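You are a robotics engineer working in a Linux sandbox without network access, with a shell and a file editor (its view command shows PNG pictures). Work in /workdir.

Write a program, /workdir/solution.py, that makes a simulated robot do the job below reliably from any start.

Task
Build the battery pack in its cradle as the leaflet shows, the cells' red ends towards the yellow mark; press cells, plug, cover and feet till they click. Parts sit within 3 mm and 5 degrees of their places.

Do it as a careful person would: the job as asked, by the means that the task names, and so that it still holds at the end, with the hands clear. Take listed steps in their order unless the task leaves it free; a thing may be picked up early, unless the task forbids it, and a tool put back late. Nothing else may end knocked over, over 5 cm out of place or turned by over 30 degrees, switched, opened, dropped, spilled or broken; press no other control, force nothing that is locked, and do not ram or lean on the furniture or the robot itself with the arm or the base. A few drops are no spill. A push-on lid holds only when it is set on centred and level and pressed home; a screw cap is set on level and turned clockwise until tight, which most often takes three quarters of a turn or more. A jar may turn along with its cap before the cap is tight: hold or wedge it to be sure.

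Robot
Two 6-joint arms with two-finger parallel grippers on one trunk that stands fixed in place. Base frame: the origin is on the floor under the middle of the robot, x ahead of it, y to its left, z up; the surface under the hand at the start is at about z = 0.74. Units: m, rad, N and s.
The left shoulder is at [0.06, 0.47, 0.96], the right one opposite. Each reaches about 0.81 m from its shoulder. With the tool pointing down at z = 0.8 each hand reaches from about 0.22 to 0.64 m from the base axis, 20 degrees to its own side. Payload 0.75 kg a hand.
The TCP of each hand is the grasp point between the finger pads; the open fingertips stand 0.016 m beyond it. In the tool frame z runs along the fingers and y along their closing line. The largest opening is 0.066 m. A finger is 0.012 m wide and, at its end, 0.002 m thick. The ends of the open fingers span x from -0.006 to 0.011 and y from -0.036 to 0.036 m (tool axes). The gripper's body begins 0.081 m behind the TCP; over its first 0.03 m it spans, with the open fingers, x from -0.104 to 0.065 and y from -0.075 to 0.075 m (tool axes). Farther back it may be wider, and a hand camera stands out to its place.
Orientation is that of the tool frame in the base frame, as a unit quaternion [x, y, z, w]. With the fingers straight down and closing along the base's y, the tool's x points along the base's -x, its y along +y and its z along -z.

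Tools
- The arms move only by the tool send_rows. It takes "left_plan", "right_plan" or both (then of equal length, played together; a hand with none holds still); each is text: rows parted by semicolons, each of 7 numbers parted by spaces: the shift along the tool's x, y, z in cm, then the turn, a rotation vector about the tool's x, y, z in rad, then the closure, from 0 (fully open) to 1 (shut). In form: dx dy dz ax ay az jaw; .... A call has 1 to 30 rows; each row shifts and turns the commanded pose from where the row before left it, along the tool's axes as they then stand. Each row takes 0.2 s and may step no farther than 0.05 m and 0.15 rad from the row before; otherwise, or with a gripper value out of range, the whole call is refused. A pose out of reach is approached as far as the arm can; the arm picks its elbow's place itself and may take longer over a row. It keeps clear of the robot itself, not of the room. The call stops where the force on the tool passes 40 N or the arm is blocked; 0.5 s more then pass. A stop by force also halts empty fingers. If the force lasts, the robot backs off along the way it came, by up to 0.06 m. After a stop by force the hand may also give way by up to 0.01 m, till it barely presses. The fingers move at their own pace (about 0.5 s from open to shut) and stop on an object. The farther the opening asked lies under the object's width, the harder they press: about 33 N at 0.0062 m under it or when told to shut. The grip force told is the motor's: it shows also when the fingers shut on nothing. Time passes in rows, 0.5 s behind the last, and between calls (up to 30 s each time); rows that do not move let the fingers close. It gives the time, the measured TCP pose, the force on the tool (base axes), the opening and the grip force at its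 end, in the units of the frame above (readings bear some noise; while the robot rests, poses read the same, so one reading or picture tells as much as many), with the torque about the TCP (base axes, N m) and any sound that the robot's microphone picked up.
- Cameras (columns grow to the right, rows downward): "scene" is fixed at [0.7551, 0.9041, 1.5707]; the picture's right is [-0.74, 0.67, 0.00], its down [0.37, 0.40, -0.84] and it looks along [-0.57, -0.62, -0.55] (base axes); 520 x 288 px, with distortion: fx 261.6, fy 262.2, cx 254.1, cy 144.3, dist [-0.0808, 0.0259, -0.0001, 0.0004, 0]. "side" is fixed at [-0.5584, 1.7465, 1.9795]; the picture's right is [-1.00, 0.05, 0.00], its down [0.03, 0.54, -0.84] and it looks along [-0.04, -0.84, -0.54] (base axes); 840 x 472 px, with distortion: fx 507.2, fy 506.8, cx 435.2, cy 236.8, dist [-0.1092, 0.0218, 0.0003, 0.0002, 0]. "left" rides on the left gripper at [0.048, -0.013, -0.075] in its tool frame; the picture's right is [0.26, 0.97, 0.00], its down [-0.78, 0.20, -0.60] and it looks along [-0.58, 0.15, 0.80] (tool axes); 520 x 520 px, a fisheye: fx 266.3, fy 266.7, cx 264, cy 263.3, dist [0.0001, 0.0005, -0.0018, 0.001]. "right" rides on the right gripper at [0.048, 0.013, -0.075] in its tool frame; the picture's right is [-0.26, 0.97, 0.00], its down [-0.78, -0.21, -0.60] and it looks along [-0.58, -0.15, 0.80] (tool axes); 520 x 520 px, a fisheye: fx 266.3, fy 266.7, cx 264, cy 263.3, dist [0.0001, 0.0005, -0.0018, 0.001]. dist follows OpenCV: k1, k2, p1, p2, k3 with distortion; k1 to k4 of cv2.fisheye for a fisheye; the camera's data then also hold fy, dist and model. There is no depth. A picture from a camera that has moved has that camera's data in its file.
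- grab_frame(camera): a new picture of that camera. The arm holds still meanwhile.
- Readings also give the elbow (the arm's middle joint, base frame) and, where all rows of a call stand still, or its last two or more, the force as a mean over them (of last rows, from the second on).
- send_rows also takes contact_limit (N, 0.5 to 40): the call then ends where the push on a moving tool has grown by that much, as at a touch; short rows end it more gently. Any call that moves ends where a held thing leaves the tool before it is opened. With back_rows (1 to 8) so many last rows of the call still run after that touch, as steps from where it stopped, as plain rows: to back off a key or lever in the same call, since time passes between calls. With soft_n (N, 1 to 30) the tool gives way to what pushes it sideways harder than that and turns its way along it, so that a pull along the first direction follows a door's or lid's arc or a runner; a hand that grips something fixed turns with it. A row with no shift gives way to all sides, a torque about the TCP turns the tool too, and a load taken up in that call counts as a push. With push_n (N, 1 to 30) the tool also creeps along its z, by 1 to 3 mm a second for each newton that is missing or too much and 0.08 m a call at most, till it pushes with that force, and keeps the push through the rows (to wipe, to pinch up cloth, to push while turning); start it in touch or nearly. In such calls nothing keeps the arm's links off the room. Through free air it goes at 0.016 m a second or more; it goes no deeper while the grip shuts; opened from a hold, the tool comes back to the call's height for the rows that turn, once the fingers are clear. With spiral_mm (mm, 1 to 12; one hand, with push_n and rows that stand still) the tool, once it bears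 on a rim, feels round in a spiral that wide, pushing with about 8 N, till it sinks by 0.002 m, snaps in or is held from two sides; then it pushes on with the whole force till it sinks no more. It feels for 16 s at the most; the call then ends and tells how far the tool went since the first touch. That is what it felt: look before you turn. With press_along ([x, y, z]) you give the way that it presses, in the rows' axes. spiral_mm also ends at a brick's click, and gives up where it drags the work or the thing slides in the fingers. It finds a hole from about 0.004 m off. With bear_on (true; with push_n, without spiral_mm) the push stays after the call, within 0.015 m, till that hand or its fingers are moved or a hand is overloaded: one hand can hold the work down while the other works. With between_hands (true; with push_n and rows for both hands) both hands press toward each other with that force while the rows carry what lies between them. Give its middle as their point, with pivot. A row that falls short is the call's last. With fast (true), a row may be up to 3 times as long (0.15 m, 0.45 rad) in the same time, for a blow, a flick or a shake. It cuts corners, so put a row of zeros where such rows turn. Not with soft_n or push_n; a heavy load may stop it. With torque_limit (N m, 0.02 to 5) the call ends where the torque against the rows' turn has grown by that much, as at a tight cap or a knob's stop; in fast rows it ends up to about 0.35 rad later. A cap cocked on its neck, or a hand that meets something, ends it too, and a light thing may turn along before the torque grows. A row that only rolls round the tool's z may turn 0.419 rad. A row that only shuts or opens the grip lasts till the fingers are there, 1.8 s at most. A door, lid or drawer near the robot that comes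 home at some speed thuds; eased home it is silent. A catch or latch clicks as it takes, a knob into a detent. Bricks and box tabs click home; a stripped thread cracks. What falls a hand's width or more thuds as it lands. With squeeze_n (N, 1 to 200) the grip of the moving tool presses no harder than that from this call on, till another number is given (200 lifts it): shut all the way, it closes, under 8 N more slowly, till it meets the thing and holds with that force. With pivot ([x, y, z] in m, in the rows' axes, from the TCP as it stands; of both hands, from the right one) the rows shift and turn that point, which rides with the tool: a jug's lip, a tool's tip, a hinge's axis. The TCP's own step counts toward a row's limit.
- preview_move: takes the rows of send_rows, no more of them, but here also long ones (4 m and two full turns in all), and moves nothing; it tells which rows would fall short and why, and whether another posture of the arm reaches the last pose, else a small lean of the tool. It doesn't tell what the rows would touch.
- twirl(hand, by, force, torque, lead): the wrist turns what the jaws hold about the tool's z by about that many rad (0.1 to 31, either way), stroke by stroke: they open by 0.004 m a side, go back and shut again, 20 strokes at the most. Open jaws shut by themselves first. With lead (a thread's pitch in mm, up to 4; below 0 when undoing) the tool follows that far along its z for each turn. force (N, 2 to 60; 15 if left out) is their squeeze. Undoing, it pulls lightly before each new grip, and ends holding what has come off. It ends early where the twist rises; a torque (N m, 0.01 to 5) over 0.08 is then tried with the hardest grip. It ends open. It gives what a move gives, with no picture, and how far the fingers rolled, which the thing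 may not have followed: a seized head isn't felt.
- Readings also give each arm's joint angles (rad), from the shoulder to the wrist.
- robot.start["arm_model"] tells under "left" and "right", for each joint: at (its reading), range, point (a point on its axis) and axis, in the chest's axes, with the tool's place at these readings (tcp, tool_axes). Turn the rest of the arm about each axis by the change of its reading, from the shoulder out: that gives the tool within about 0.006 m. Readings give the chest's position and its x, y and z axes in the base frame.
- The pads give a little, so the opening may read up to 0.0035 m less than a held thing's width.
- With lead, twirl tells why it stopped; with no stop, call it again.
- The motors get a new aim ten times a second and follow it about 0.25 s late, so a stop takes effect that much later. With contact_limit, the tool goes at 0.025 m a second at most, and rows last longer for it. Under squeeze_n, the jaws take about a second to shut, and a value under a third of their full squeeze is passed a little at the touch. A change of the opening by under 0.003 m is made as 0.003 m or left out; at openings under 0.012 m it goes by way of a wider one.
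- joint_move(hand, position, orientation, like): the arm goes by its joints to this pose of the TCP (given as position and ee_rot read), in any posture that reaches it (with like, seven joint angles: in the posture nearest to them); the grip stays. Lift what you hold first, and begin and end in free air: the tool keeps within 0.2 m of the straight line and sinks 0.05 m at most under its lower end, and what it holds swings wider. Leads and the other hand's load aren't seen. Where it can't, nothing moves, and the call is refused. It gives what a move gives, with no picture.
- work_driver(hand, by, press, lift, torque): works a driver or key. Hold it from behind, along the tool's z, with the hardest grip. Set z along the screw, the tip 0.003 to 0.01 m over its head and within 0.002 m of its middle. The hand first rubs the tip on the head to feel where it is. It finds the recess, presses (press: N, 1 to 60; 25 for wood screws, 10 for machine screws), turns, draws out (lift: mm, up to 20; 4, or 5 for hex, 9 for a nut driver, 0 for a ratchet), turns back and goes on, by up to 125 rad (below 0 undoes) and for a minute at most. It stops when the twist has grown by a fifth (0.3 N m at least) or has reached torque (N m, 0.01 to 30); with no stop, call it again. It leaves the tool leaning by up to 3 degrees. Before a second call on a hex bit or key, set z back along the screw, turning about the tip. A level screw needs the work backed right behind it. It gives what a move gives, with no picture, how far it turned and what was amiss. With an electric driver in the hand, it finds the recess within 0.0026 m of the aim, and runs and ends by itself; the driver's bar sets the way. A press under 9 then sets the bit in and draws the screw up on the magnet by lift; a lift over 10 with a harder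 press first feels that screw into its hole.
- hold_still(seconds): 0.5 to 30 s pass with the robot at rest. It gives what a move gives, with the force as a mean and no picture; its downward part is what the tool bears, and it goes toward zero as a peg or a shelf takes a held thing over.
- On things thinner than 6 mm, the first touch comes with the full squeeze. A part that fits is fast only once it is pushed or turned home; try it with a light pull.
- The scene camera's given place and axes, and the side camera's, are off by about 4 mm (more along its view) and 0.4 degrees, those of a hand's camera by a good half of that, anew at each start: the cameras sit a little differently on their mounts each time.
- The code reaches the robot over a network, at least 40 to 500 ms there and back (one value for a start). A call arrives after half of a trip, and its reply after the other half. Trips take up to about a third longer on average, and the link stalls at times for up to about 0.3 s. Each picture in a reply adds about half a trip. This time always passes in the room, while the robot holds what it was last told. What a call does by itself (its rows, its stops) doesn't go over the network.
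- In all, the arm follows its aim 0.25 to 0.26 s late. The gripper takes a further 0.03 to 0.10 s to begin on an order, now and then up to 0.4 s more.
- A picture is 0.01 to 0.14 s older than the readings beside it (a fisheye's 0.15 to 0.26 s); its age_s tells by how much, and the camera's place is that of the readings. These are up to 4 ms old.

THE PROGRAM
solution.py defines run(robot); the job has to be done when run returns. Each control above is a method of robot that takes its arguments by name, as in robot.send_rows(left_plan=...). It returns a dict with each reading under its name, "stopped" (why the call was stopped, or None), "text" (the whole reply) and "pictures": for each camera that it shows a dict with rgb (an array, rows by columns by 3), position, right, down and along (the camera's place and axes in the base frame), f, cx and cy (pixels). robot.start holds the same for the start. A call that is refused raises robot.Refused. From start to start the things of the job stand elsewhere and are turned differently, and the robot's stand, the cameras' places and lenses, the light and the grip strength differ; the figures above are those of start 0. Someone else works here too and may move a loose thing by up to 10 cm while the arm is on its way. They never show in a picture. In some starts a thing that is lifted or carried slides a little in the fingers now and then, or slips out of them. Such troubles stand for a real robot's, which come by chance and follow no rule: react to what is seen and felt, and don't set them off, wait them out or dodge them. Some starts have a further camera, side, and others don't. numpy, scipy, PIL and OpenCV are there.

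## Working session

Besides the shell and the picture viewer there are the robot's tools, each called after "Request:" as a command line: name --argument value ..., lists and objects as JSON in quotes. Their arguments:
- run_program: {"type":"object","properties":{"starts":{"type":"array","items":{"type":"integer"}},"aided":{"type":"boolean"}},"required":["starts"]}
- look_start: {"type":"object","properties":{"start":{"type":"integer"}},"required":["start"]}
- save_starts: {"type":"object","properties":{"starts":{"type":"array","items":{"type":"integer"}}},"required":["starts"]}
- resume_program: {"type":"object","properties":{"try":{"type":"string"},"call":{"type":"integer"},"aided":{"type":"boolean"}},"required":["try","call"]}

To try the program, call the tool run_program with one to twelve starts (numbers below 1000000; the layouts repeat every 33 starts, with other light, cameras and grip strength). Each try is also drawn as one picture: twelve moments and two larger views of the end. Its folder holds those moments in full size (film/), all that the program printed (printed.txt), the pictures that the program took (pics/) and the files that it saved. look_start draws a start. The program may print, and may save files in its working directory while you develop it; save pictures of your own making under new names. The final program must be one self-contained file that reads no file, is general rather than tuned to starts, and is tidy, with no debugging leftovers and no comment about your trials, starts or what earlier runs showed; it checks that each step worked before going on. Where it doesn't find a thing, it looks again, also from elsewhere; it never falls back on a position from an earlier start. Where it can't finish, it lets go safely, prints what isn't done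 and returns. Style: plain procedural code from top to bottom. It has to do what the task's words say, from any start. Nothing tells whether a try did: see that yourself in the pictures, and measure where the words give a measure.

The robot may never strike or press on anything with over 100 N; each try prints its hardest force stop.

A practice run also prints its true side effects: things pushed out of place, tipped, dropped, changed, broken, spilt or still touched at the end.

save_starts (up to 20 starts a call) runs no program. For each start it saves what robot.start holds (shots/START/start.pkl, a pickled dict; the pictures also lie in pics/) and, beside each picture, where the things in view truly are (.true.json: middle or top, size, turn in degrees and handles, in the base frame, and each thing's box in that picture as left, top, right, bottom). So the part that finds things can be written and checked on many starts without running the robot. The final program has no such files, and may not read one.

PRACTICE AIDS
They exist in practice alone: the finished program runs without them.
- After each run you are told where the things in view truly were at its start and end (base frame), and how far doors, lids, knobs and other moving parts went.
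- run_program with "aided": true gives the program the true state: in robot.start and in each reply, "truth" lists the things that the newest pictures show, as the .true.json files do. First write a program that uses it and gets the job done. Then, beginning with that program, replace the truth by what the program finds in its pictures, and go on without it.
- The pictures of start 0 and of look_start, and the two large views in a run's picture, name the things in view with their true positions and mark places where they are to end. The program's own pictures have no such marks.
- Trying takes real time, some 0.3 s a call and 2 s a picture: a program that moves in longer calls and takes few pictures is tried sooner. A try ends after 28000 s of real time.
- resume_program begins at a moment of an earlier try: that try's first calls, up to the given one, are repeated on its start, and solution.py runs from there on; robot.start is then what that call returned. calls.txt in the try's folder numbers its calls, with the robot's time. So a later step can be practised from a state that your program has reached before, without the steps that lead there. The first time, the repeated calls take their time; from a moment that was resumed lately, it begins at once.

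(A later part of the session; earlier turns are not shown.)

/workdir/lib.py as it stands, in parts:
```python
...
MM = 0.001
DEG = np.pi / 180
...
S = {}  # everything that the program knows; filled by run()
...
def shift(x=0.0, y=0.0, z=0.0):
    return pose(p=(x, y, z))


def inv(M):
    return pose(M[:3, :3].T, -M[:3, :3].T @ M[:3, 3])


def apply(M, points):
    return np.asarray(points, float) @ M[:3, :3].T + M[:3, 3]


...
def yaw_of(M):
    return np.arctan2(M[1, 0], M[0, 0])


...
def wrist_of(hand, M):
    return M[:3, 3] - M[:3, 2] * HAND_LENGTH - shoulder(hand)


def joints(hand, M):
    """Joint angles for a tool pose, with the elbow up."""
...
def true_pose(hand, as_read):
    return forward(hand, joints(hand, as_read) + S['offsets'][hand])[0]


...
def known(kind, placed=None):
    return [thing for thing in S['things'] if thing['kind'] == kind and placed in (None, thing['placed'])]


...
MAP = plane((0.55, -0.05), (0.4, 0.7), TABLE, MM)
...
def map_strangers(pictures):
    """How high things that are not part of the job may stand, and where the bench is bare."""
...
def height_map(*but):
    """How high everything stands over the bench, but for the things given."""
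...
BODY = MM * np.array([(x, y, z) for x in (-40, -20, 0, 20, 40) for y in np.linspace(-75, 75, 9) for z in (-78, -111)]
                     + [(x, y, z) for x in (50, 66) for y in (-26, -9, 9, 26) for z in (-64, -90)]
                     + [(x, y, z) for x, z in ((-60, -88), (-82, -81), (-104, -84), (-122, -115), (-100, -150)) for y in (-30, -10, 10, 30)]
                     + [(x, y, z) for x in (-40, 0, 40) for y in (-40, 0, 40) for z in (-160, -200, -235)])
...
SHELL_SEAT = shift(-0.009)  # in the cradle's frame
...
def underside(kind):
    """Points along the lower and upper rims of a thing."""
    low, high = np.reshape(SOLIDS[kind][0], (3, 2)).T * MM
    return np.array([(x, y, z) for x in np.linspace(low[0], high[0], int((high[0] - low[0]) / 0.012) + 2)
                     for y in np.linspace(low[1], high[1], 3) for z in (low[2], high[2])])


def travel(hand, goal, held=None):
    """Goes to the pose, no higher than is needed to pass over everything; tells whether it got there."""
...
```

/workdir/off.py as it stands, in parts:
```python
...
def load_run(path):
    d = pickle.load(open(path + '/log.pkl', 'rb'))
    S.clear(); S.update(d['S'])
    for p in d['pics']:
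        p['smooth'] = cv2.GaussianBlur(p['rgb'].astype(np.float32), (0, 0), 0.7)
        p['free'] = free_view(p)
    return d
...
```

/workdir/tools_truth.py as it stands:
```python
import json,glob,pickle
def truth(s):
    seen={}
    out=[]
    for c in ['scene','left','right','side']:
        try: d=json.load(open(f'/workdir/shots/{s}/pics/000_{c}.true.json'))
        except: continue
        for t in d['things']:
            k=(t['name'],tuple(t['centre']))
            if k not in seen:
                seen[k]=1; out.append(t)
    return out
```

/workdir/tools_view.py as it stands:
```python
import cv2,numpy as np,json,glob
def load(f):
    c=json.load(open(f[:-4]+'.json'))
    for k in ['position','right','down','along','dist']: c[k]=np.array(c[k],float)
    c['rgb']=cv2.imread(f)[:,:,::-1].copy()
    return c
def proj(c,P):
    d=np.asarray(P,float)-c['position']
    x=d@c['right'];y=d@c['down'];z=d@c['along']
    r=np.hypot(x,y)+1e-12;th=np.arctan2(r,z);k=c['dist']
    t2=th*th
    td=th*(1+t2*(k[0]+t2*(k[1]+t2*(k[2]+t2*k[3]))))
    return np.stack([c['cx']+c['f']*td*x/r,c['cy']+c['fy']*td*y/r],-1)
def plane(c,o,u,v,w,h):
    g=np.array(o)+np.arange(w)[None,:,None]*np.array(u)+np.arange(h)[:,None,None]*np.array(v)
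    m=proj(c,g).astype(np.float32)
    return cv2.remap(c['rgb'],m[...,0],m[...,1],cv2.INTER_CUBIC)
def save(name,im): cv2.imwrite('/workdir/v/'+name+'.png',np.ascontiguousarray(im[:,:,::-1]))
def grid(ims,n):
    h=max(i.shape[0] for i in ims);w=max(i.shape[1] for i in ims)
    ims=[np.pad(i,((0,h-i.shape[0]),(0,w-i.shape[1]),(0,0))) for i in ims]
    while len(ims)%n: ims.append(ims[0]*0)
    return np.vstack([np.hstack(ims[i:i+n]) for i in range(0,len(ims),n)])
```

Request:
run_program --starts '[0,1,2,3,4,5,6,7,8,9]' --aided true

```text
start 0: the program ran to its end; ended at 801 s after 389 calls; force stops 0; side effects: none; picture: runs/017_start0/film.png
truly, at the start (base frame, m): battery shell middle [0.398, 0.11, 0.747], turned 3.0 degrees; protection board middle [0.388, -0.068, 0.753], turned -88.0 degrees; battery cell middle [0.566, -0.193, 0.749], turned 171.0 degrees; battery cell middle [0.542, -0.063, 0.754], turned -2.0 degrees; battery cell middle [0.565, -0.127, 0.749], turned -102.0 degrees; battery cell middle [0.43, -0.151, 0.752], turned -153.0 degrees; battery cell middle [0.303, -0.258, 0.749], turned -77.0 degrees; battery cell middle [0.411, -0.024, 0.749], turned -66.0 degrees; plug block middle [0.549, -0.521, 0.748], turned -95.0 degrees; battery cover middle [0.41, -0.347, 0.75], turned -86.0 degrees; rubber foot middle [0.436, -0.083, 0.746], turned -33.0 degrees; rubber foot middle [0.541, -0.271, 0.746], turned -122.0 degrees; cell holder middle [0.349, -0.07, 0.745], turned -88.0 degrees; leaflet middle [0.734, -0.189, 0.873], turned -87.0 degrees; dusty fan middle [0.447, -0.57, 0.746], turned -78.0 degrees; laptop drive middle [0.492, 0.275, 0.795], turned -125.0 degrees
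truly, at the end (base frame, m): battery shell middle [0.493, -0.1, 0.753], turned -90.0 degrees; protection board middle [0.387, -0.068, 0.753], turned -88.0 degrees; battery cell middle [0.507, -0.021, 0.759], turned -90.0 degrees; battery cell middle [0.478, -0.091, 0.758], turned -90.0 degrees; battery cell middle [0.478, -0.161, 0.758], turned -90.0 degrees; battery cell middle [0.508, -0.091, 0.758], turned -90.0 degrees; battery cell middle [0.507, -0.161, 0.759], turned -90.0 degrees; battery cell middle [0.474, -0.024, 0.764], turned -98.0 degrees; plug block middle [0.549, -0.521, 0.748], turned -95.0 degrees; battery cover middle [0.41, -0.347, 0.75], turned -86.0 degrees; rubber foot middle [0.433, -0.083, 0.746], turned -33.0 degrees; rubber foot middle [0.541, -0.271, 0.746], turned -122.0 degrees; laptop drive middle [0.492, 0.275, 0.795], turned -125.0 degrees; drive holder middle [0.492, 0.275, 0.753], turned -125.0 degrees; leaflet middle [0.734, -0.189, 0.873], turned -87.0 degrees; green plug middle [0.542, 0.369, 0.746], turned -90.0 degrees
Traceback (most recent call last):
  File "solution.py", line 1852, in run
    try: _run(robot)
         ~~~~^^^^^^^
  File "solution.py", line 1738, in run
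    if not install(kind, seats):
           ~~~~~~~^^^^^^^^^^^^^
  File "solution.py", line 1711, in install
    look_around()
    ~~~~~~~~~~~^^
  File "solution.py", line 1412, in look_around
    survey(overview())
    ~~~~~~^^^^^^^^^^^^
  File "solution.py", line 1849, in survey
    if CUR['surveys'] > 7: raise Exception('too many surveys')
                           ^^^^^^^^^^^^^^^^^^^^^^^^^^^^^^^^^^^
Exception: too many surveys
anchor anchor anchor S1116112 S1116112 anchor S1116112 sh- sh+ ce+ ce+ ce+ ce+ ce+ anchor S1116112 anchor S1115112 ce- S1115112 S1115112 S1115112 cpu 262

start 1: the program ran to its end; ended at 901 s after 572 calls; force stops 0; side effects: none; picture: runs/017_start1/film.png
truly, at the start (base frame, m): battery shell middle [0.51, 0.307, 0.747], turned 8.0 degrees; protection board middle [0.389, 0.042, 0.753], turned -89.0 degrees; battery cell middle [0.474, 0.083, 0.755], turned 110.0 degrees; battery cell middle [0.34, 0.169, 0.752], turned -127.0 degrees; battery cell middle [0.48, -0.012, 0.755], turned -127.0 degrees; battery cell middle [0.546, 0.081, 0.753], turned 151.0 degrees; battery cell middle [0.345, -0.312, 0.749], turned -49.0 degrees; battery cell middle [0.344, -0.059, 0.753], turned -179.0 degrees; plug block middle [0.665, -0.259, 0.748], turned -136.0 degrees; battery cover middle [0.441, -0.163, 0.75], turned -3.0 degrees; rubber foot middle [0.429, -0.07, 0.746], turned 1.0 degrees; rubber foot middle [0.584, -0.056, 0.746], turned -75.0 degrees; cell holder middle [0.35, 0.041, 0.745], turned -89.0 degrees; laptop drive middle [0.492, 0.425, 0.795], turned -125.0 degrees; dusty fan middle [0.447, -0.42, 0.746], turned -78.0 degrees; drive holder middle [0.492, 0.425, 0.753], turned -125.0 degrees
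truly, at the end (base frame, m): battery shell middle [0.492, 0.05, 0.753], turned -90.0 degrees; protection board middle [0.492, 0.059, 0.758], turned -90.0 degrees; battery cell middle [0.507, 0.129, 0.759], turned -90.0 degrees; battery cell middle [0.478, 0.129, 0.758], turned -91.0 degrees; battery cell middle [0.506, 0.059, 0.758], turned -91.0 degrees; battery cell middle [0.477, 0.059, 0.758], turned -91.0 degrees; battery cell middle [0.506, -0.011, 0.759], turned -90.0 degrees; plug block middle [0.491, -0.06, 0.759], turned -90.0 degrees; battery cover middle [0.492, 0.059, 0.763], turned -90.0 degrees; rubber foot middle [0.492, -0.019, 0.777], turned -90.0 degrees; rubber foot middle [0.492, 0.137, 0.777], turned 89.0 degrees; laptop drive middle [0.492, 0.425, 0.795], turned -125.0 degrees; dusty fan middle [0.447, -0.42, 0.746], turned -78.0 degrees; thumb nut middle [0.49, -0.548, 0.781], turned -90.0 degrees; drive holder middle [0.492, 0.425, 0.753], turned -125.0 degrees; green network lead middle [0.466, 0.565, 0.743]
anchor S1116112 sh+ ce+ ce+ ce+ ce+ ce+ ce+ bo+ S1116112 pl+ slip S1116112 co+ slip tips+ fo+ S1116112 tips+ fo+ cpu 214

start 2: the program ran to its end; ended at 1121 s after 573 calls; force stops 2, the hardest at 40 N; side effects: none; picture: runs/017_start2/film.png
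truly, at the start (base frame, m): battery shell middle [0.458, 0.277, 0.747], turned -162.0 degrees; protection board middle [0.363, 0.043, 0.753], turned -88.0 degrees; battery cell middle [0.3, 0.252, 0.749], turned -107.0 degrees; battery cell middle [0.305, 0.046, 0.753], turned -161.0 degrees; battery cell middle [0.28, -0.267, 0.749], turned -81.0 degrees; battery cell middle [0.432, 0.08, 0.753], turned -168.0 degrees; battery cell middle [0.486, -0.013, 0.755], turned 106.0 degrees; battery cell middle [0.548, 0.069, 0.753], turned 138.0 degrees; plug block middle [0.48, -0.327, 0.748], turned 129.0 degrees; battery cover middle [0.43, -0.2, 0.75], turned 10.0 degrees; rubber foot middle [0.362, -0.282, 0.746], turned -141.0 degrees; rubber foot middle [0.577, -0.238, 0.746], turned 159.0 degrees; cell holder middle [0.324, 0.041, 0.745], turned -88.0 degrees; laptop drive middle [0.492, 0.425, 0.795], turned -125.0 degrees; drive holder middle [0.492, 0.425, 0.753], turned -125.0 degrees; dusty fan middle [0.447, -0.42, 0.746], turned -78.0 degrees
truly, at the end (base frame, m): battery shell middle [0.491, 0.051, 0.753], turned -90.0 degrees; protection board middle [0.491, 0.06, 0.758], turned 90.0 degrees; battery cell middle [0.506, 0.06, 0.758], turned -91.0 degrees; battery cell middle [0.506, 0.13, 0.758], turned -90.0 degrees; battery cell middle [0.477, -0.01, 0.759], turned -90.0 degrees; battery cell middle [0.477, 0.13, 0.758], turned -90.0 degrees; battery cell middle [0.506, -0.01, 0.758], turned -90.0 degrees; battery cell middle [0.477, 0.06, 0.758], turned -90.0 degrees; plug block middle [0.491, -0.06, 0.759], turned -90.0 degrees; battery cover middle [0.491, 0.06, 0.763], turned -90.0 degrees; rubber foot middle [0.491, -0.018, 0.777],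 turned -92.0 degrees; rubber foot middle [0.509, -0.009, 0.777], turned -85.0 degrees; laptop drive middle [0.492, 0.425, 0.795], turned -125.0 degrees; drive holder middle [0.492, 0.425, 0.753], turned -125.0 degrees; leaflet middle [0.751, 0.0, 0.873], turned -87.0 degrees; dusty fan middle [0.447, -0.42, 0.746], turned -78.0 degrees
Traceback (most recent call last):
  File "solution.py", line 1852, in run
    try: _run(robot)
         ~~~~^^^^^^^
  File "solution.py", line 1738, in run
    if not install(kind, seats):
           ~~~~~~~^^^^^^^^^^^^^
  File "solution.py", line 1711, in install
    look_around()
    ~~~~~~~~~~~^^
  File "solution.py", line 1412, in look_around
    survey(overview())
    ~~~~~~^^^^^^^^^^^^
  File "solution.py", line 1849, in survey
    if CUR['surveys'] > 7: raise Exception('too many surveys')
                           ^^^^^^^^^^^^^^^^^^^^^^^^^^^^^^^^^^^
Exception: too many surveys
anchor anchor S1116112 anchor sh+ ce+ ce+ ce+ ce+ ce+ ce+ bo+ pl+ co+ fo- anchor S1116111 STOP anchor STOP tips+ fo+ S1116111 S1116111 S1116111 S1116111 S1116111 S1116111 cpu 247

start 3: the simulator could not run this start; take another

start 4: the program ran to its end; ended at 960 s after 549 calls; force stops 1, the hardest at 40 N; side effects: none; picture: runs/017_start4/film.png
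truly, at the start (base frame, m): battery shell middle [0.443, 0.293, 0.747], turned -8.0 degrees; protection board middle [0.367, 0.046, 0.753], turned -91.0 degrees; battery cell middle [0.484, 0.117, 0.755], turned 53.0 degrees; battery cell middle [0.415, 0.176, 0.749], turned 114.0 degrees; battery cell middle [0.459, 0.009, 0.755], turned 61.0 degrees; battery cell middle [0.298, 0.049, 0.753], turned -151.0 degrees; battery cell middle [0.382, -0.304, 0.749], turned -86.0 degrees; battery cell middle [0.588, -0.002, 0.749], turned 81.0 degrees; plug block middle [0.469, -0.253, 0.748], turned 61.0 degrees; battery cover middle [0.398, -0.158, 0.75], turned -2.0 degrees; rubber foot middle [0.578, -0.147, 0.746], turned -71.0 degrees; rubber foot middle [0.598, -0.106, 0.746], turned 21.0 degrees; cell holder middle [0.328, 0.047, 0.745], turned -91.0 degrees; laptop drive middle [0.492, 0.425, 0.795], turned -125.0 degrees; dusty fan middle [0.447, -0.42, 0.746], turned -78.0 degrees; drive holder middle [0.492, 0.425, 0.753], turned -125.0 degrees
truly, at the end (base frame, m): battery shell middle [0.492, 0.05, 0.753], turned -90.0 degrees; protection board middle [0.492, 0.06, 0.758], turned -90.0 degrees; battery cell middle [0.477, 0.059, 0.758], turned -90.0 degrees; battery cell middle [0.506, 0.129, 0.758], turned -90.0 degrees; battery cell middle [0.506, 0.059, 0.758], turned -91.0 degrees; battery cell middle [0.506, -0.011, 0.758], turned -89.0 degrees; battery cell middle [0.477, -0.011, 0.759], turned -89.0 degrees; plug block middle [0.492, -0.06, 0.759], turned -90.0 degrees; battery cover middle [0.492, 0.059, 0.763], turned 90.0 degrees; rubber foot middle [0.492, -0.019, 0.777], turned -90.0 degrees; rubber foot middle [0.491, 0.137, 0.777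], turned -90.0 degrees; laptop drive middle [0.492, 0.425, 0.795], turned -125.0 degrees; dusty fan middle [0.447, -0.42, 0.746], turned -78.0 degrees; thumb nut middle [0.49, -0.548, 0.781], turned -90.0 degrees; drive holder middle [0.492, 0.425, 0.753], turned -125.0 degrees; green network lead middle [0.465, 0.565, 0.743]
anchor anchor S1116112 sh+ ce+ ce+ tips+ ce+ ce+ ce+ ce+ bo+ S1116112 pl+ co+ STOP tips+ fo+ anchor S1116112 fo+ cpu 233

start 5: the program ran to its end; ended at 1081 s after 594 calls; force stops 1, the hardest at 41 N; side effects: none; picture: runs/017_start5/film.png
truly, at the start (base frame, m): battery shell middle [0.392, 0.139, 0.747], turned -11.0 degrees; protection board middle [0.381, -0.068, 0.753], turned -86.0 degrees; battery cell middle [0.504, -0.154, 0.755], turned -64.0 degrees; battery cell middle [0.304, 0.027, 0.755], turned 43.0 degrees; battery cell middle [0.43, -0.183, 0.749], turned 98.0 degrees; battery cell middle [0.327, -0.171, 0.753], turned 98.0 degrees; battery cell middle [0.551, -0.034, 0.753], turned 148.0 degrees; battery cell middle [0.579, -0.115, 0.749], turned 132.0 degrees; plug block middle [0.457, -0.488, 0.748], turned -62.0 degrees; battery cover middle [0.433, -0.329, 0.75], turned 7.0 degrees; rubber foot middle [0.376, -0.251, 0.746], turned 17.0 degrees; laptop drive middle [0.492, 0.275, 0.795], turned -125.0 degrees; cell holder middle [0.342, -0.071, 0.745], turned -86.0 degrees; drive holder middle [0.492, 0.275, 0.753], turned -125.0 degrees; dusty fan middle [0.447, -0.57, 0.746], turned -78.0 degrees; leaflet middle [0.763, -0.139, 0.873], turned -102.0 degrees
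truly, at the end (base frame, m): battery shell middle [0.491, -0.1, 0.753], turned -90.0 degrees; protection board middle [0.492, -0.09, 0.758], turned 90.0 degrees; battery cell middle [0.506, -0.161, 0.758], turned -89.0 degrees; battery cell middle [0.506, -0.021, 0.758], turned -90.0 degrees; battery cell middle [0.477, -0.161, 0.759], turned -89.0 degrees; battery cell middle [0.506, -0.091, 0.758], turned -90.0 degrees; battery cell middle [0.477, -0.091, 0.758], turned -90.0 degrees; battery cell middle [0.477, -0.021, 0.758], turned -89.0 degrees; plug block middle [0.491, -0.21, 0.759], turned -90.0 degrees; battery cover middle [0.491, -0.091, 0.763], turned -90.0 degrees; rubber foot middle [0.491, -0.013, 0.777], turned 92.0 degrees; green network lead middle [0.466, 0.415, 0.743]; dusty fan middle [0.447, -0.57, 0.746], turned -78.0 degrees; laptop drive middle [0.492, 0.275, 0.795], turned -125.0 degrees; drive holder middle [0.492, 0.275, 0.753], turned -125.0 degrees; green plug middle [0.542, 0.461, 0.746], turned -90.0 degrees
anchor anchor anchor S1116112 anchor S1116112 sh- sh- sh+ ce+ ce+ ce+ ce+ ce+ slip S1116112 ce- ce+ bo+ S1116112 pl+ co+ fo+ STOP tips+ fo+ cpu 273

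start 6: the program ran to its end; ended at 845 s after 482 calls; force stops 0; side effects: none; picture: runs/017_start6/film.png
truly, at the start (base frame, m): battery shell middle [0.48, 0.218, 0.747], turned 2.0 degrees; protection board middle [0.367, -0.029, 0.753], turned -96.0 degrees; battery cell middle [0.404, 0.288, 0.749], turned -21.0 degrees; battery cell middle [0.423, 0.116, 0.749], turned 130.0 degrees; battery cell middle [0.505, 0.035, 0.755], turned 54.0 degrees; battery cell middle [0.585, -0.039, 0.749], turned -14.0 degrees; battery cell middle [0.304, -0.028, 0.754], turned 136.0 degrees; battery cell middle [0.359, 0.138, 0.749], turned -52.0 degrees; plug block middle [0.365, -0.282, 0.748], turned 87.0 degrees; battery cover middle [0.555, -0.2, 0.75], turned -2.0 degrees; rubber foot middle [0.465, -0.395, 0.746], turned 139.0 degrees; rubber foot middle [0.343, -0.209, 0.746], turned -51.0 degrees; cell holder middle [0.329, -0.025, 0.745], turned -96.0 degrees; laptop drive middle [0.492, 0.375, 0.795], turned -125.0 degrees; drive holder middle [0.492, 0.375, 0.753], turned -125.0 degrees; dusty fan middle [0.447, -0.47, 0.746], turned -78.0 degrees
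truly, at the end (base frame, m): battery shell middle [0.492, 0.0, 0.753], turned -90.0 degrees; protection board middle [0.492, 0.009, 0.758], turned -90.0 degrees; battery cell middle [0.507, 0.079, 0.758], turned -91.0 degrees; battery cell middle [0.507, 0.009, 0.758], turned -90.0 degrees; battery cell middle [0.507, -0.061, 0.758], turned -90.0 degrees; battery cell middle [0.478, 0.009, 0.758], turned -90.0 degrees; battery cell middle [0.478, -0.061, 0.759], turned -89.0 degrees; battery cell middle [0.478, 0.079, 0.758], turned -91.0 degrees; plug block middle [0.492, -0.11, 0.759], turned -90.0 degrees; battery cover middle [0.492, 0.009, 0.763], turned 90.0 degrees; rubber foot middle [0.492, 0.087, 0.777], turned -90.0 degrees; rubber foot middle [0.492, -0.069, 0.777], turned 90.0 degrees; dusty fan middle [0.447, -0.47, 0.746], turned -78.0 degrees; laptop drive middle [0.492, 0.375, 0.795], turned -125.0 degrees; green network lead middle [0.465, 0.515, 0.743]; drive holder middle [0.492, 0.375, 0.753], turned -125.0 degrees
S1116112 sh+ ce+ ce+ ce+ ce+ ce+ anchor ce+ bo+ S1116112 pl+ co+ fo+ fo+ cpu 219

start 7: the program ran to its end; ended at 383 s after 222 calls; force stops 0; side effects: drive holder tipped; customer drive tipped; customer drive was pushed out of place; drive holder was pushed out of place; picture: runs/017_start7/film.png
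truly, at the start (base frame, m): battery shell middle [0.432, 0.21, 0.747], turned 0.0 degrees; protection board middle [0.373, -0.046, 0.753], turned -96.0 degrees; battery cell middle [0.523, -0.009, 0.755], turned -120.0 degrees; battery cell middle [0.487, -0.305, 0.749], turned -24.0 degrees; battery cell middle [0.363, 0.135, 0.749], turned 32.0 degrees; battery cell middle [0.454, -0.019, 0.755], turned -108.0 degrees; battery cell middle [0.44, 0.082, 0.753], turned -175.0 degrees; battery cell middle [0.501, -0.107, 0.755], turned 120.0 degrees; plug block middle [0.587, -0.358, 0.748], turned 153.0 degrees; battery cover middle [0.387, -0.236, 0.75], turned -2.0 degrees; rubber foot middle [0.344, -0.328, 0.746], turned -101.0 degrees; rubber foot middle [0.413, -0.353, 0.746], turned -160.0 degrees; cell holder middle [0.334, -0.042, 0.745], turned -96.0 degrees; laptop drive middle [0.492, 0.325, 0.795], turned -125.0 degrees; drive holder middle [0.492, 0.325, 0.753], turned -125.0 degrees; dusty fan middle [0.447, -0.52, 0.746], turned -78.0 degrees
truly, at the end (base frame, m): battery shell middle [0.482, -0.043, 0.76], turned -88.0 degrees; protection board middle [0.373, -0.046, 0.753], turned -96.0 degrees; battery cell middle [0.665, -0.395, 0.749], turned -119.0 degrees; battery cell middle [0.487, -0.305, 0.749], turned -24.0 degrees; battery cell middle [0.363, 0.135, 0.749], turned 32.0 degrees; battery cell middle [0.419, -0.054, 0.749], turned -88.0 degrees; battery cell middle [0.498, -0.382, 0.749], turned -29.0 degrees; battery cell middle [0.552, -0.278, 0.749], turned -59.0 degrees; plug block middle [0.587, -0.358, 0.748], turned 153.0 degrees; battery cover middle [0.387, -0.236, 0.75], turned -2.0 degrees; rubber foot middle [0.413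, -0.353, 0.746], turned -160.0 degrees; drive holder middle [0.453, 0.351, 0.76], turned -124.0 degrees; leaflet middle [0.722, -0.033, 0.873], turned -92.0 degrees; green plug middle [0.542, 0.419, 0.746], turned -90.0 degrees; laptop drive middle [0.412, 0.375, 0.75], turned -120.0 degrees; green network lead middle [0.466, 0.465, 0.743]
Traceback (most recent call last):
  File "solution.py", line 1852, in run
    try: _run(robot)
         ~~~~^^^^^^^
  File "solution.py", line 1738, in run
    if not install(kind, seats):
           ~~~~~~~^^^^^^^^^^^^^
  File "solution.py", line 1711, in install
    look_around()
    ~~~~~~~~~~~^^
  File "solution.py", line 1412, in look_around
    survey(overview())
    ~~~~~~^^^^^^^^^^^^
  File "solution.py", line 1849, in survey
    if CUR['surveys'] > 7: raise Exception('too many surveys')
                           ^^^^^^^^^^^^^^^^^^^^^^^^^^^^^^^^^^^
Exception: too many surveys
anchor anchor S1116112 anchor S1016112 sh- S1016112 S1016112 S1016112 S1016112 S1016112 S1016112 cpu 94

start 8: the program ran to its end; ended at 1189 s after 582 calls; force stops 1, the hardest at 40 N; side effects: none; picture: runs/017_start8/film.png
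truly, at the start (base frame, m): battery shell middle [0.466, 0.287, 0.747], turned 161.0 degrees; protection board middle [0.383, 0.06, 0.753], turned -93.0 degrees; battery cell middle [0.428, 0.018, 0.749], turned 110.0 degrees; battery cell middle [0.327, -0.195, 0.749], turned -167.0 degrees; battery cell middle [0.444, 0.102, 0.754], turned 168.0 degrees; battery cell middle [0.51, -0.031, 0.755], turned -91.0 degrees; battery cell middle [0.516, 0.131, 0.755], turned 108.0 degrees; battery cell middle [0.56, 0.048, 0.749], turned -129.0 degrees; plug block middle [0.569, -0.029, 0.748], turned 33.0 degrees; battery cover middle [0.434, -0.12, 0.75], turned -3.0 degrees; rubber foot middle [0.538, -0.275, 0.746], turned 140.0 degrees; rubber foot middle [0.55, -0.192, 0.746], turned 32.0 degrees; cell holder middle [0.344, 0.062, 0.745], turned -93.0 degrees; laptop drive middle [0.492, 0.425, 0.795], turned -125.0 degrees; drive holder middle [0.492, 0.425, 0.753], turned -125.0 degrees; green plug middle [0.542, 0.519, 0.746], turned -90.0 degrees
truly, at the end (base frame, m): battery shell middle [0.492, 0.05, 0.753], turned -90.0 degrees; protection board middle [0.492, 0.059, 0.758], turned -90.0 degrees; battery cell middle [0.477, 0.129, 0.759], turned -91.0 degrees; battery cell middle [0.506, 0.129, 0.758], turned -90.0 degrees; battery cell middle [0.506, -0.011, 0.758], turned -91.0 degrees; battery cell middle [0.506, 0.059, 0.758], turned -91.0 degrees; battery cell middle [0.477, 0.059, 0.758], turned -90.0 degrees; plug block middle [0.491, -0.06, 0.759], turned -91.0 degrees; battery cover middle [0.49, 0.055, 0.775], turned 90.0 degrees; rubber foot middle [0.538, -0.275, 0.746], turned 140.0 degrees; rubber foot middle [0.55, -0.192, 0.746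], turned 32.0 degrees; laptop drive middle [0.492, 0.425, 0.795], turned -125.0 degrees; leaflet middle [0.721, 0.001, 0.873], turned -93.0 degrees; drive holder middle [0.492, 0.425, 0.753], turned -125.0 degrees; dusty fan middle [0.447, -0.42, 0.746], turned -78.0 degrees; cell holder middle [0.344, 0.062, 0.745], turned -93.0 degrees
Traceback (most recent call last):
  File "solution.py", line 1852, in run
    try: _run(robot)
         ~~~~^^^^^^^
  File "solution.py", line 1738, in run
    if not install(kind, seats):
           ~~~~~~~^^^^^^^^^^^^^
  File "solution.py", line 1711, in install
    look_around()
    ~~~~~~~~~~~^^
  File "solution.py", line 1412, in look_around
    survey(overview())
    ~~~~~~^^^^^^^^^^^^
  File "solution.py", line 1849, in survey
    if CUR['surveys'] > 7: raise Exception('too many surveys')
                           ^^^^^^^^^^^^^^^^^^^^^^^^^^^^^^^^^^^
Exception: too many surveys
anchor anchor S1116112 slip S1116112 anchor S1116112 sh+ ce+ ce+ ce+ ce+ ce+ STOP tips+ ce+ bo+ anchor anchor anchor S1116112 anchor anchor S1116112 anchor S1116112 pl+ anchor S1106112 co- S1106112 cpu 261

start 9: the program ran to its end; ended at 811 s after 434 calls; force stops 0; side effects: none; picture: runs/017_start9/film.png
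truly, at the start (base frame, m): battery shell middle [0.393, 0.338, 0.747], turned -12.0 degrees; protection board middle [0.312, 0.112, 0.753], turned -92.0 degrees; battery cell middle [0.526, 0.181, 0.749], turned 77.0 degrees; battery cell middle [0.397, 0.137, 0.754], turned -156.0 degrees; battery cell middle [0.352, 0.085, 0.749], turned 50.0 degrees; battery cell middle [0.399, 0.245, 0.749], turned 9.0 degrees; battery cell middle [0.323, -0.226, 0.749], turned 78.0 degrees; battery cell middle [0.545, -0.023, 0.749], turned 54.0 degrees; plug block middle [0.475, -0.194, 0.748], turned -79.0 degrees; battery cover middle [0.359, -0.124, 0.75], turned -6.0 degrees; rubber foot middle [0.364, 0.0, 0.746], turned 2.0 degrees; cell holder middle [0.273, 0.114, 0.745], turned -92.0 degrees; dusty fan middle [0.397, -0.37, 0.746], turned -78.0 degrees; laptop drive middle [0.442, 0.475, 0.795], turned -125.0 degrees; drive holder middle [0.442, 0.475, 0.753], turned -125.0 degrees; leaflet middle [0.714, 0.072, 0.873], turned -91.0 degrees
truly, at the end (base frame, m): battery shell middle [0.443, 0.1, 0.753], turned -90.0 degrees; protection board middle [0.443, 0.108, 0.758], turned 90.0 degrees; battery cell middle [0.457, 0.179, 0.758], turned -91.0 degrees; battery cell middle [0.428, 0.109, 0.759], turned -90.0 degrees; battery cell middle [0.457, 0.039, 0.758], turned -91.0 degrees; battery cell middle [0.457, 0.109, 0.759], turned -90.0 degrees; battery cell middle [0.428, 0.039, 0.758], turned -90.0 degrees; battery cell middle [0.428, 0.179, 0.759], turned -91.0 degrees; plug block middle [0.443, -0.011, 0.759], turned -90.0 degrees; battery cover middle [0.442, 0.109, 0.763], turned -90.0 degrees; rubber foot middle [0.442, 0.187, 0.777], turned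 -90.0 degrees; rubber foot middle [0.443, 0.031, 0.777], turned -90.0 degrees; laptop drive middle [0.442, 0.475, 0.795], turned -125.0 degrees; thumb nut middle [0.44, -0.498, 0.781], turned -90.0 degrees; dusty fan middle [0.397, -0.37, 0.746], turned -78.0 degrees; clamp bar middle [0.44, -0.528, 0.777], turned -90.0 degrees
anchor S1116112 sh+ ce+ ce+ S1116112 ce+ ce+ ce+ ce+ bo+ pl+ tips+ co+ tips+ fo+ tips+ fo+ cpu 200
```

```bash
cd /workdir; grep -h "ANCHOR\|SAID\|STOP" runs/017_start*/notes.txt | grep -v "snap" | cut -c1-200 | head -70; echo; sed -n '/PLAN shell/,$p' runs/017_start7/notes.txt | head -40 | cut -c1-200
```

```text
[28|7] ANCHOR left [427.  -86.  897.2]
[36|8] ANCHOR left [454.8 -15.4 851.4]
[47|9] ANCHOR left [462.1  -8.5 851.8]
[292|41] ANCHOR left [490.  -37.9 765.4]
[585|85] ANCHOR left [409.1  -5.9 798. ]
[682|96] ANCHOR right [472.4 -14.5 791. ]
[46|10] ANCHOR right [473.6 -23.5 856.7]
[618|104]   STOP stopped in row 5 (right hand): the held thing left the tool; the commanded pose is now the measured one
[742|123]   STOP stopped in row 4 (right hand): the held thing left the tool; the commanded pose is now the measured one
[46|9] ANCHOR right [456.8 -31.6 854.2]
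[56|10] ANCHOR right [476.8 -24.9 852.2]
[137|19] ANCHOR right [417.5 -25.3 763. ]
[817|102] ANCHOR right [ 375.8 -275.7  832. ]
[926|117]   STOP stopped in row 4 (right hand): the force on the tool passed its limit at 40 N (the readings are from after the stop); the commanded pose is now the me
[926|117]   SAID stops so far: 1, the hardest at 40 N
[928|117]   SAID stops so far: 1, the hardest at 40 N
[929|117]   SAID stops so far: 1, the hardest at 40 N
[931|117]   SAID stops so far: 1, the hardest at 40 N
[933|117]   SAID stops so far: 1, the hardest at 40 N
[945|118]   SAID stops so far: 1, the hardest at 40 N
[945|118] ANCHOR right [498.4 -27.1 837.3]
[949|118]   SAID stops so far: 1, the hardest at 40 N
[951|118]   SAID stops so far: 1, the hardest at 40 N
[953|118]   SAID stops so far: 1, the hardest at 40 N
[955|118]   SAID stops so far: 1, the hardest at 40 N
[957|118]   SAID stops so far: 1, the hardest at 40 N
[959|118]   SAID stops so far: 1, the hardest at 40 N
[961|118]   SAID stops so far: 1, the hardest at 40 N
[963|118]   SAID stops so far: 1, the hardest at 40 N
[965|118]   STOP stopped in row 4 (right hand): the force on the tool passed its limit at 40 N (the readings are from after the stop); the commanded pose is now the me
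[965|118]   SAID stops so far: 2, the hardest at 40 N
[966|118]   SAID stops so far: 2, the hardest at 40 N
[968|118]   SAID stops so far: 2, the hardest at 40 N
[974|118]   SAID stops so far: 2, the hardest at 40 N
[977|118]   SAID stops so far: 2, the hardest at 40 N
[982|120]   SAID stops so far: 2, the hardest at 40 N
[986|122]   SAID stops so far: 2, the hardest at 40 N
[991|124]   SAID stops so far: 2, the hardest at 40 N
[999|126]   SAID stops so far: 2, the hardest at 40 N
[1003|126]   SAID stops so far: 2, the hardest at 40 N
[1008|128]   SAID stops so far: 2, the hardest at 40 N
[1012|130]   SAID stops so far: 2, the hardest at 40 N
[1017|132]   SAID stops so far: 2, the hardest at 40 N
[1026|134]   SAID stops so far: 2, the hardest at 40 N
[1029|134]   SAID stops so far: 2, the hardest at 40 N
[1034|136]   SAID stops so far: 2, the hardest at 40 N
[1038|138]   SAID stops so far: 2, the hardest at 40 N
[1043|140]   SAID stops so far: 2, the hardest at 40 N
[1052|142]   SAID stops so far: 2, the hardest at 40 N
[1054|142]   SAID stops so far: 2, the hardest at 40 N
[1060|144]   SAID stops so far: 2, the hardest at 40 N
[1064|146]   SAID stops so far: 2, the hardest at 40 N
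[1069|148]   SAID stops so far: 2, the hardest at 40 N
[1077|150]   SAID stops so far: 2, the hardest at 40 N
[1080|150]   SAID stops so far: 2, the hardest at 40 N
[1085|152]   SAID stops so far: 2, the hardest at 40 N
[1089|154]   SAID stops so far: 2, the hardest at 40 N
[1094|156]   SAID stops so far: 2, the hardest at 40 N
[1102|158]   SAID stops so far: 2, the hardest at 40 N
[1105|158]   SAID stops so far: 2, the hardest at 40 N
[1110|160]   SAID stops so far: 2, the hardest at 40 N
[1114|162]   SAID stops so far: 2, the hardest at 40 N
[1119|164]   SAID stops so far: 2, the hardest at 40 N
[20|7] ANCHOR left [453.2 -80.6 886.2]
[27|8] ANCHOR left [494.7 -22.2 847.7]
[36|9] ANCHOR left [497.  -10.7 845. ]
[53|11] ANCHOR right [ 515.1 -167.5  860.2]
[104|17] ANCHOR left [466.3 140.3 808.5]
[203|33]   STOP stopped in row 16 (right hand): the held thing left the tool; the commanded pose is now the measured one
[243|41] ANCHOR right [ 531.3 -125.5  841.5]

[191|31] PLAN shell left seat0 cost 3.4 lean 36 36 from [430.4 202.1 739.6] to [494.5 -50.5 745.9]
[204|32]  track True [-1.2 -0.7  0.9 -0.4  0.3  0.2] 267 1.00
[205|32]  settle [-0.9  1.  -0.7] [ 0.1  0.1 -0.3]
[205|33]  track True [-0.4 -0.2  0.2 -0.1  0.1 -0. ] 253 1.00
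[206|33]  settle [-0.7  0.  -0.4] [-0.1  0.2 -0.1]
[211|33]  settle [ 1.  -0.8  2.4] [-0.  -0.2 -0.3]
[214|34]  grip True [ 0.2 -0.1  0.4 -0.1 -0.6  0.2] [(192, 0.96), (191, 0.95)] w 57.2
[214|34] TAKE True [-40.    0.3   7.7 -47.8   0.3   3.7]
[224|34] ANCHOR left [491.4  10.5 769.4]
[246|42] SURVEY 1016112
[257|42] PUT shell False
[268|50] SURVEY 1016112
[290|58] SURVEY 1016112
[312|66] SURVEY 1016112
[333|74] SURVEY 1016112
[358|82] SURVEY 1016112
[383|90] SURVEY 1016112
```

View /workdir/runs/017_start7/film.png

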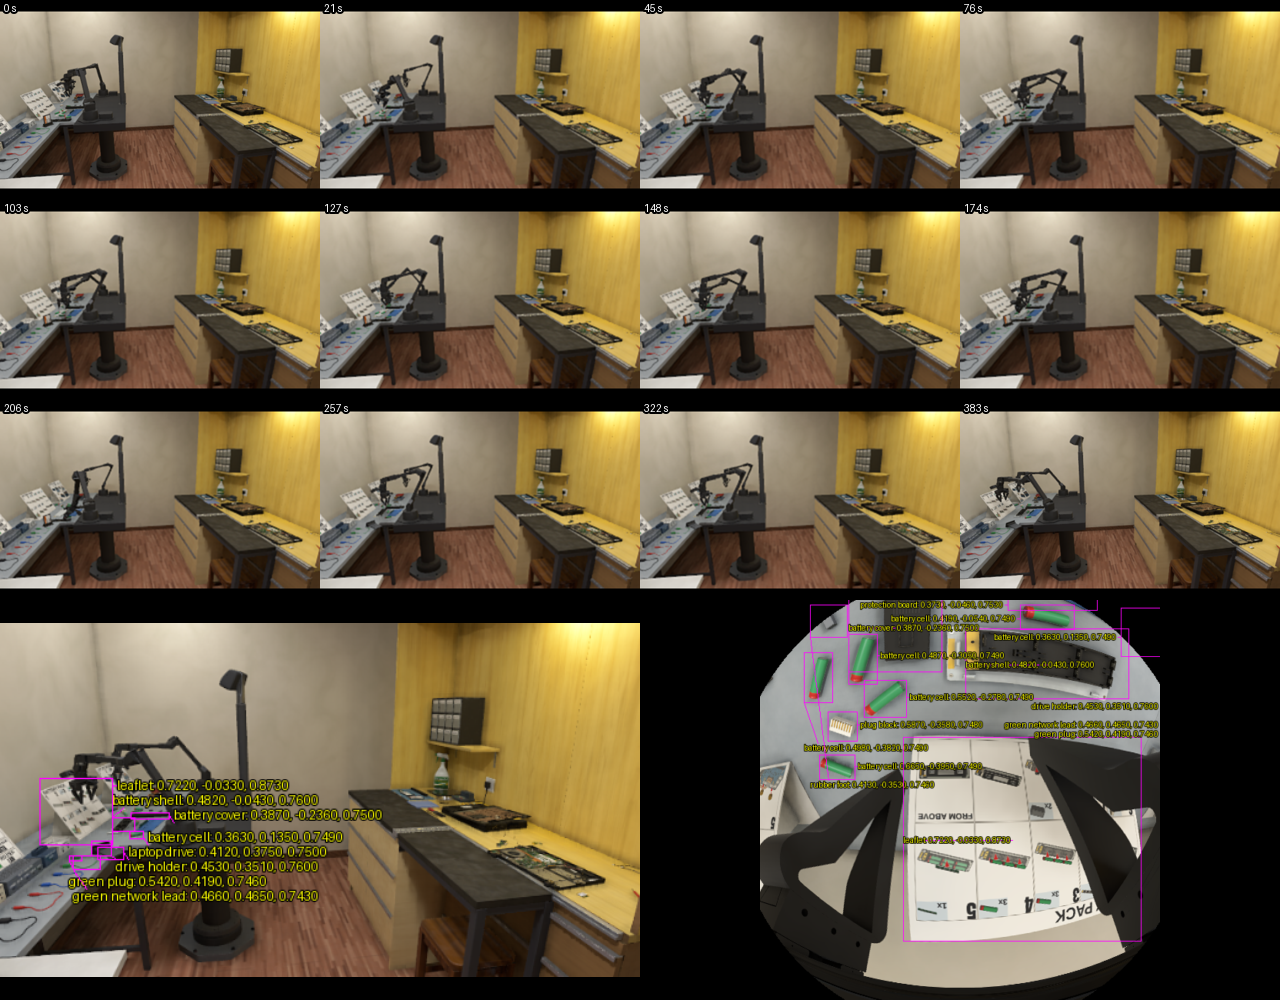

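```bash
cd /workdir; cat > t1.py <<'E'
from off import *
d=load_run('runs/017_start7')
last=None
for p in d['pics'][:44]:
    tr=p['truth']; tr=tr if isinstance(tr,list) else tr.get('things',tr)
    dr=[t['centre'] for t in tr if t['name']=='laptop drive']
    print(p['index'],round(p['t']),p['hand'],p['tool'][:3,3].round(3),dr)
E
./py t1.py; grep -n "PLAN\|ANCHOR\|SURVEY" runs/017_start7/notes.txt | head -14 | cut -c1-170
```

```text
0 3 left [0.34 0.24 0.98] [[0.492, 0.325, 0.795]]
1 3 right [ 0.34 -0.17  0.97] [[0.492, 0.325, 0.795]]
2 6 left [0.34 0.02 0.97] []
3 6 right [ 0.34 -0.42  0.98] []
4 9 left [0.5  0.07 0.94] [[0.492, 0.325, 0.795]]
5 9 right [ 0.56 -0.4   0.97] [[0.492, 0.325, 0.795]]
6 12 left [0.55 0.23 0.96] [[0.492, 0.325, 0.795]]
7 12 right [ 0.53 -0.19  0.96] [[0.492, 0.325, 0.795]]
8 21 left [0.46 0.03 0.85] [[0.492, 0.325, 0.795]]
9 30 left [0.47 0.03 0.85] [[0.492, 0.325, 0.795]]
10 38 right [ 0.45 -0.13  0.86] [[0.492, 0.325, 0.795]]
11 47 right [ 0.47 -0.12  0.86] [[0.492, 0.325, 0.795]]
12 66 right [ 0.5  -0.1   0.82] [[0.492, 0.325, 0.795]]
13 67 right [ 0.5 -0.1  0.8] [[0.492, 0.325, 0.795]]
14 76 right [ 0.49 -0.1   0.78] [[0.492, 0.325, 0.795]]
15 83 right [ 0.55 -0.28  0.77] [[0.492, 0.325, 0.795]]
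16 91 right [ 0.55 -0.28  0.79] [[0.492, 0.325, 0.795]]
17 106 right [0.43 0.08 0.82] [[0.492, 0.325, 0.795]]
18 107 right [0.43 0.08 0.8 ] [[0.492, 0.325, 0.795]]
19 113 right [0.43 0.07 0.78] [[0.492, 0.325, 0.795]]
20 122 right [ 0.5  -0.38  0.78] [[0.492, 0.325, 0.795]]
21 130 right [ 0.5  -0.38  0.81] [[0.492, 0.325, 0.795]]
22 140 right [ 0.45 -0.01  0.83] [[0.492, 0.325, 0.795]]
23 142 right [ 0.45 -0.01  0.8 ] [[0.492, 0.325, 0.795]]
24 148 right [ 0.45 -0.01  0.8 ] [[0.492, 0.325, 0.795]]
25 150 right [ 0.42 -0.05  0.79] [[0.492, 0.325, 0.795]]
26 158 right [ 0.41 -0.05  0.81] [[0.492, 0.325, 0.795]]
27 165 right [ 0.51 -0.02  0.83] [[0.492, 0.325, 0.795]]
28 167 right [ 0.51 -0.01  0.8 ] [[0.492, 0.325, 0.795]]
29 176 right [ 0.51 -0.01  0.8 ] [[0.492, 0.325, 0.795]]
30 184 right [ 0.66 -0.41  0.79] [[0.492, 0.325, 0.795]]
31 191 right [ 0.65 -0.41  0.8 ] [[0.492, 0.325, 0.795]]
32 204 left [0.38 0.21 0.81] [[0.492, 0.325, 0.795]]
33 205 left [0.38 0.21 0.79] [[0.492, 0.325, 0.795]]
34 214 left [0.38 0.21 0.78] [[0.492, 0.325, 0.795]]
35 237 left [0.34 0.26 0.98] [[0.412, 0.375, 0.75]]
36 237 right [ 0.34 -0.16  0.98] [[0.412, 0.375, 0.75]]
37 240 left [0.35 0.03 0.97] []
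38 240 right [ 0.35 -0.41  0.98] []
39 243 left [0.5  0.08 0.94] []
40 243 right [ 0.56 -0.39  0.98] []
41 246 left [0.54 0.24 0.97] [[0.412, 0.375, 0.75]]
42 246 right [ 0.53 -0.18  0.98] [[0.412, 0.375, 0.75]]
43 260 left [0.34 0.26 0.97] [[0.412, 0.375, 0.75]]
1:[29|8] ANCHOR left [470.1  16.4 856.7]
2:[46|10] ANCHOR right [ 472.  -125.3  858.4]
3:[47|11] SURVEY 1116112
4:[47|11] PLAN cell right spot cost 1.7 lean 0 0 from [ 502.  -116.6  755.1] to [ 555. -285.  749.]
14:[91|16] PLAN cell right spot cost 2.6 lean 25 0 from [444.4  73.8 754.2] to [ 495. -390.  749.]
24:[130|21] PLAN cell right spot cost 1.8 lean 6 6 from [456.9 -27.8 755.9] to [420. -60. 749.]
34:[158|26] PLAN cell right spot cost 2.8 lean 17 11 from [525.6 -19.8 755.5] to [ 660. -405.  749.]
44:[191|31] PLAN shell left seat0 cost 3.4 lean 36 36 from [430.4 202.1 739.6] to [494.5 -50.5 745.9]
52:[224|34] ANCHOR left [491.4  10.5 769.4]
53:[246|42] SURVEY 1016112
55:[268|50] SURVEY 1016112
56:[290|58] SURVEY 1016112
57:[312|66] SURVEY 1016112
58:[333|74] SURVEY 1016112
```

```bash
cd /workdir; cat > t1.py <<'E'
from off import *
from tools_truth import truth
d=load_run('runs/017_start7'); P=d['pics']
print([t for t in truth(7) if 'drive' in t['name']])
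S['things']=P[34]['things']; held=known('shell')[0]
T=S['things']; S['things']=[dict(t) for t in P[12]['things']]; map_strangers(P[:8]); S['things']=T
H=height_map(held); print(H[(MAP[...,0]-.492)**2+(MAP[...,1]-.325)**2<0.06**2].max())
start=true_pose('left',P[34]['tool']); to=S['cradle']@SHELL_SEAT; goal=shift(z=0.028)@to@inv(held['grip'])
S['reading']={'left_ee_rot':Rotation.from_matrix(P[34]['tool'][:3,:3]).as_quat(),'left_position':P[34]['tool'][:3,3],'left_gripper_width':.057}; S['jaw']['left']=0
cap=[]; lib.move=lambda hand,*t,**k: cap.extend(t)
travel('left',goal,held)
im=cv2.applyColorMap(np.uint8(np.sqrt(H/0.27).clip(0,1)*255),cv2.COLORMAP_JET)[...,::-1].copy()
for M in cap:
    q=joints('left',M); print(M[:3,3].round(3),round(np.linalg.norm(wrist_of('left',M)),4),q.round(2),(M@held['grip'])[:3,3].round(3),round(yaw_of(M@held['grip'])/DEG))
    for pts,c in ((apply(M@held['grip'],underside('shell')),(255,255,255)),(apply(M,BODY),(255,0,255))):
        for p in pts[pts[:,2]<0.86]: cv2.circle(im,tuple(np.int32((p[:2]-MAP[0,0,:2])/MM).tolist()),1,c,-1)
print(goal[:3,3])
save('a',np.ascontiguousarray(im.transpose(1,0,2)[::-1,::-1])[200:750,200:900])
E
./py t1.py
```

```text
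[{'name': 'laptop drive', 'centre': [0.492, 0.325, 0.795], 'size': [0.07, 0.007, 0.1], 'yaw': -125.0, 'tilt': 0, 'foot_top_z': [0.745, 0.845], 'box': [70, 167, 83, 184]}, {'name': 'drive holder', 'centre': [0.492, 0.325, 0.753], 'size': [0.09, 0.048, 0.027], 'yaw': -125.0, 'tilt': 0, 'foot_top_z': [0.74, 0.767], 'box': [68, 178, 87, 189]}]
0.0740274
[0.37 0.2  0.81] 0.3293 [-0.94  0.36  2.19  1.23  0.52  1.14] [0.43 0.2  0.79] -1
[0.37 0.2  0.81] 0.3293 [-0.94  0.36  2.19  1.23  0.52  1.14] [0.43 0.2  0.79] -1
[0.37 0.2  0.81] 0.348 [-0.97  0.4   2.11  1.11  0.61  1.14] [0.43 0.2  0.79] 6
[0.38 0.19 0.83] 0.3693 [-0.98  0.38  2.03  0.94  0.75  1.21] [0.43 0.2  0.82] 13
[0.38 0.19 0.84] 0.3904 [-0.99  0.41  1.94  0.85  0.86  1.2 ] [0.43 0.21 0.82] 21
[0.38 0.18 0.85] 0.4124 [-1.    0.44  1.84  0.78  0.98  1.17] [0.43 0.21 0.83] 28
[0.39 0.18 0.85] 0.4333 [-1.    0.49  1.74  0.72  1.08  1.12] [0.43 0.21 0.83] 35
[0.39 0.17 0.85] 0.4542 [-1.    0.54  1.64  0.67  1.17  1.07] [0.43 0.21 0.83] 43
[0.39 0.17 0.85] 0.4747 [-0.99  0.6   1.54  0.62  1.27  1.01] [0.43 0.21 0.83] 50
[0.4  0.16 0.85] 0.4948 [-0.98  0.66  1.43  0.58  1.37  0.96] [0.43 0.21 0.83] 57
[0.4  0.15 0.85] 0.5142 [-0.97  0.72  1.31  0.53  1.47  0.9 ] [0.42 0.21 0.83] 64
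[0.4  0.15 0.85] 0.5328 [-0.95  0.79  1.19  0.49  1.57  0.84] [0.42 0.2  0.83] 72
[0.41 0.14 0.85] 0.5504 [-0.93  0.85  1.06  0.44  1.68  0.78] [0.42 0.2  0.83] 79
[0.41 0.14 0.84] 0.5662 [-0.92  0.94  0.92  0.4   1.76  0.7 ] [0.41 0.2  0.82] 86
[0.41 0.13 0.82] 0.5806 [-0.9   1.04  0.78  0.35  1.84  0.62] [0.41 0.19 0.81] 94
[0.42 0.13 0.81] 0.5941 [-0.88  1.16  0.59  0.3   1.94  0.53] [0.41 0.18 0.79] 101
[0.41 0.13 0.8 ] 0.5958 [-0.85  1.2   0.56  0.24  1.96  0.42] [0.4  0.18 0.78] 108
[0.41 0.13 0.8 ] 0.5958 [-0.83  1.2   0.56  0.18  1.99  0.31] [0.39 0.18 0.78] 116
[0.41 0.14 0.8 ] 0.5958 [-0.81  1.2   0.56  0.12  2.    0.2 ] [0.38 0.18 0.78] 123
[0.4  0.14 0.8 ] 0.5959 [-0.79  1.2   0.56  0.05  2.01  0.09] [0.37 0.18 0.78] 130
[0.4  0.13 0.8 ] 0.5959 [-0.77  1.2   0.56 -0.02  2.01 -0.03] [0.36 0.17 0.78] 137
[0.4  0.13 0.8 ] 0.5959 [-0.75  1.2   0.56 -0.09  2.01 -0.15] [0.35 0.16 0.78] 145
[0.4  0.13 0.8 ] 0.5959 [-0.73  1.2   0.56 -0.16  1.99 -0.26] [0.35 0.15 0.78] 152
[0.4  0.12 0.8 ] 0.5959 [-0.71  1.2   0.56 -0.22  1.97 -0.37] [0.35 0.14 0.78] 159
[0.41 0.12 0.8 ] 0.5959 [-0.69  1.2   0.56 -0.29  1.95 -0.49] [0.35 0.13 0.78] 167
[0.41 0.11 0.8 ] 0.5959 [-0.67  1.2   0.56 -0.35  1.91 -0.6 ] [0.35 0.12 0.78] 174
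[0.41 0.1  0.8 ] 0.5959 [-0.66  1.2   0.56 -0.4   1.87 -0.71] [0.36 0.1  0.78] -179
[0.42 0.09 0.8 ] 0.5959 [-0.65  1.2   0.56 -0.45  1.83 -0.81] [0.36 0.09 0.78] -171
[0.43 0.09 0.8 ] 0.5959 [-0.63  1.2   0.56 -0.5   1.78 -0.92] [0.37 0.07 0.78] -164
[0.44 0.07 0.8 ] 0.5959 [-0.62  1.2   0.56 -0.54  1.72 -1.02] [0.38 0.05 0.78] -157
[0.45 0.07 0.8 ] 0.5959 [-0.62  1.2   0.56 -0.57  1.66 -1.12] [0.4  0.04 0.78] -149
[0.46 0.06 0.8 ] 0.5959 [-0.61  1.2   0.56 -0.6   1.59 -1.22] [0.41 0.02 0.78] -142
[0.47 0.04 0.8 ] 0.5959 [-0.61  1.2   0.56 -0.62  1.52 -1.32] [0.42 0.01 0.78] -135
[0.48 0.03 0.8 ] 0.5959 [-0.61  1.2   0.56 -0.64  1.45 -1.42] [ 0.44 -0.01  0.78] -128
[0.48 0.03 0.8 ] 0.5896 [-0.62  1.15  0.66 -0.65  1.33 -1.5 ] [ 0.45 -0.02  0.78] -120
[0.48 0.02 0.8 ] 0.5806 [-0.62  1.09  0.78 -0.67  1.2  -1.57] [ 0.46 -0.03  0.78] -113
[0.49 0.02 0.79] 0.5721 [-0.63  1.05  0.87 -0.68  1.08 -1.65] [ 0.47 -0.04  0.78] -106
[0.49 0.01 0.79] 0.5643 [-0.65  1.02  0.94 -0.68  0.97 -1.74] [ 0.48 -0.04  0.78] -98
[0.5  0.01 0.79] 0.5577 [-0.67  0.99  1.   -0.68  0.85 -1.84] [ 0.49 -0.05  0.77] -91
[0.5  0.01 0.79]
```

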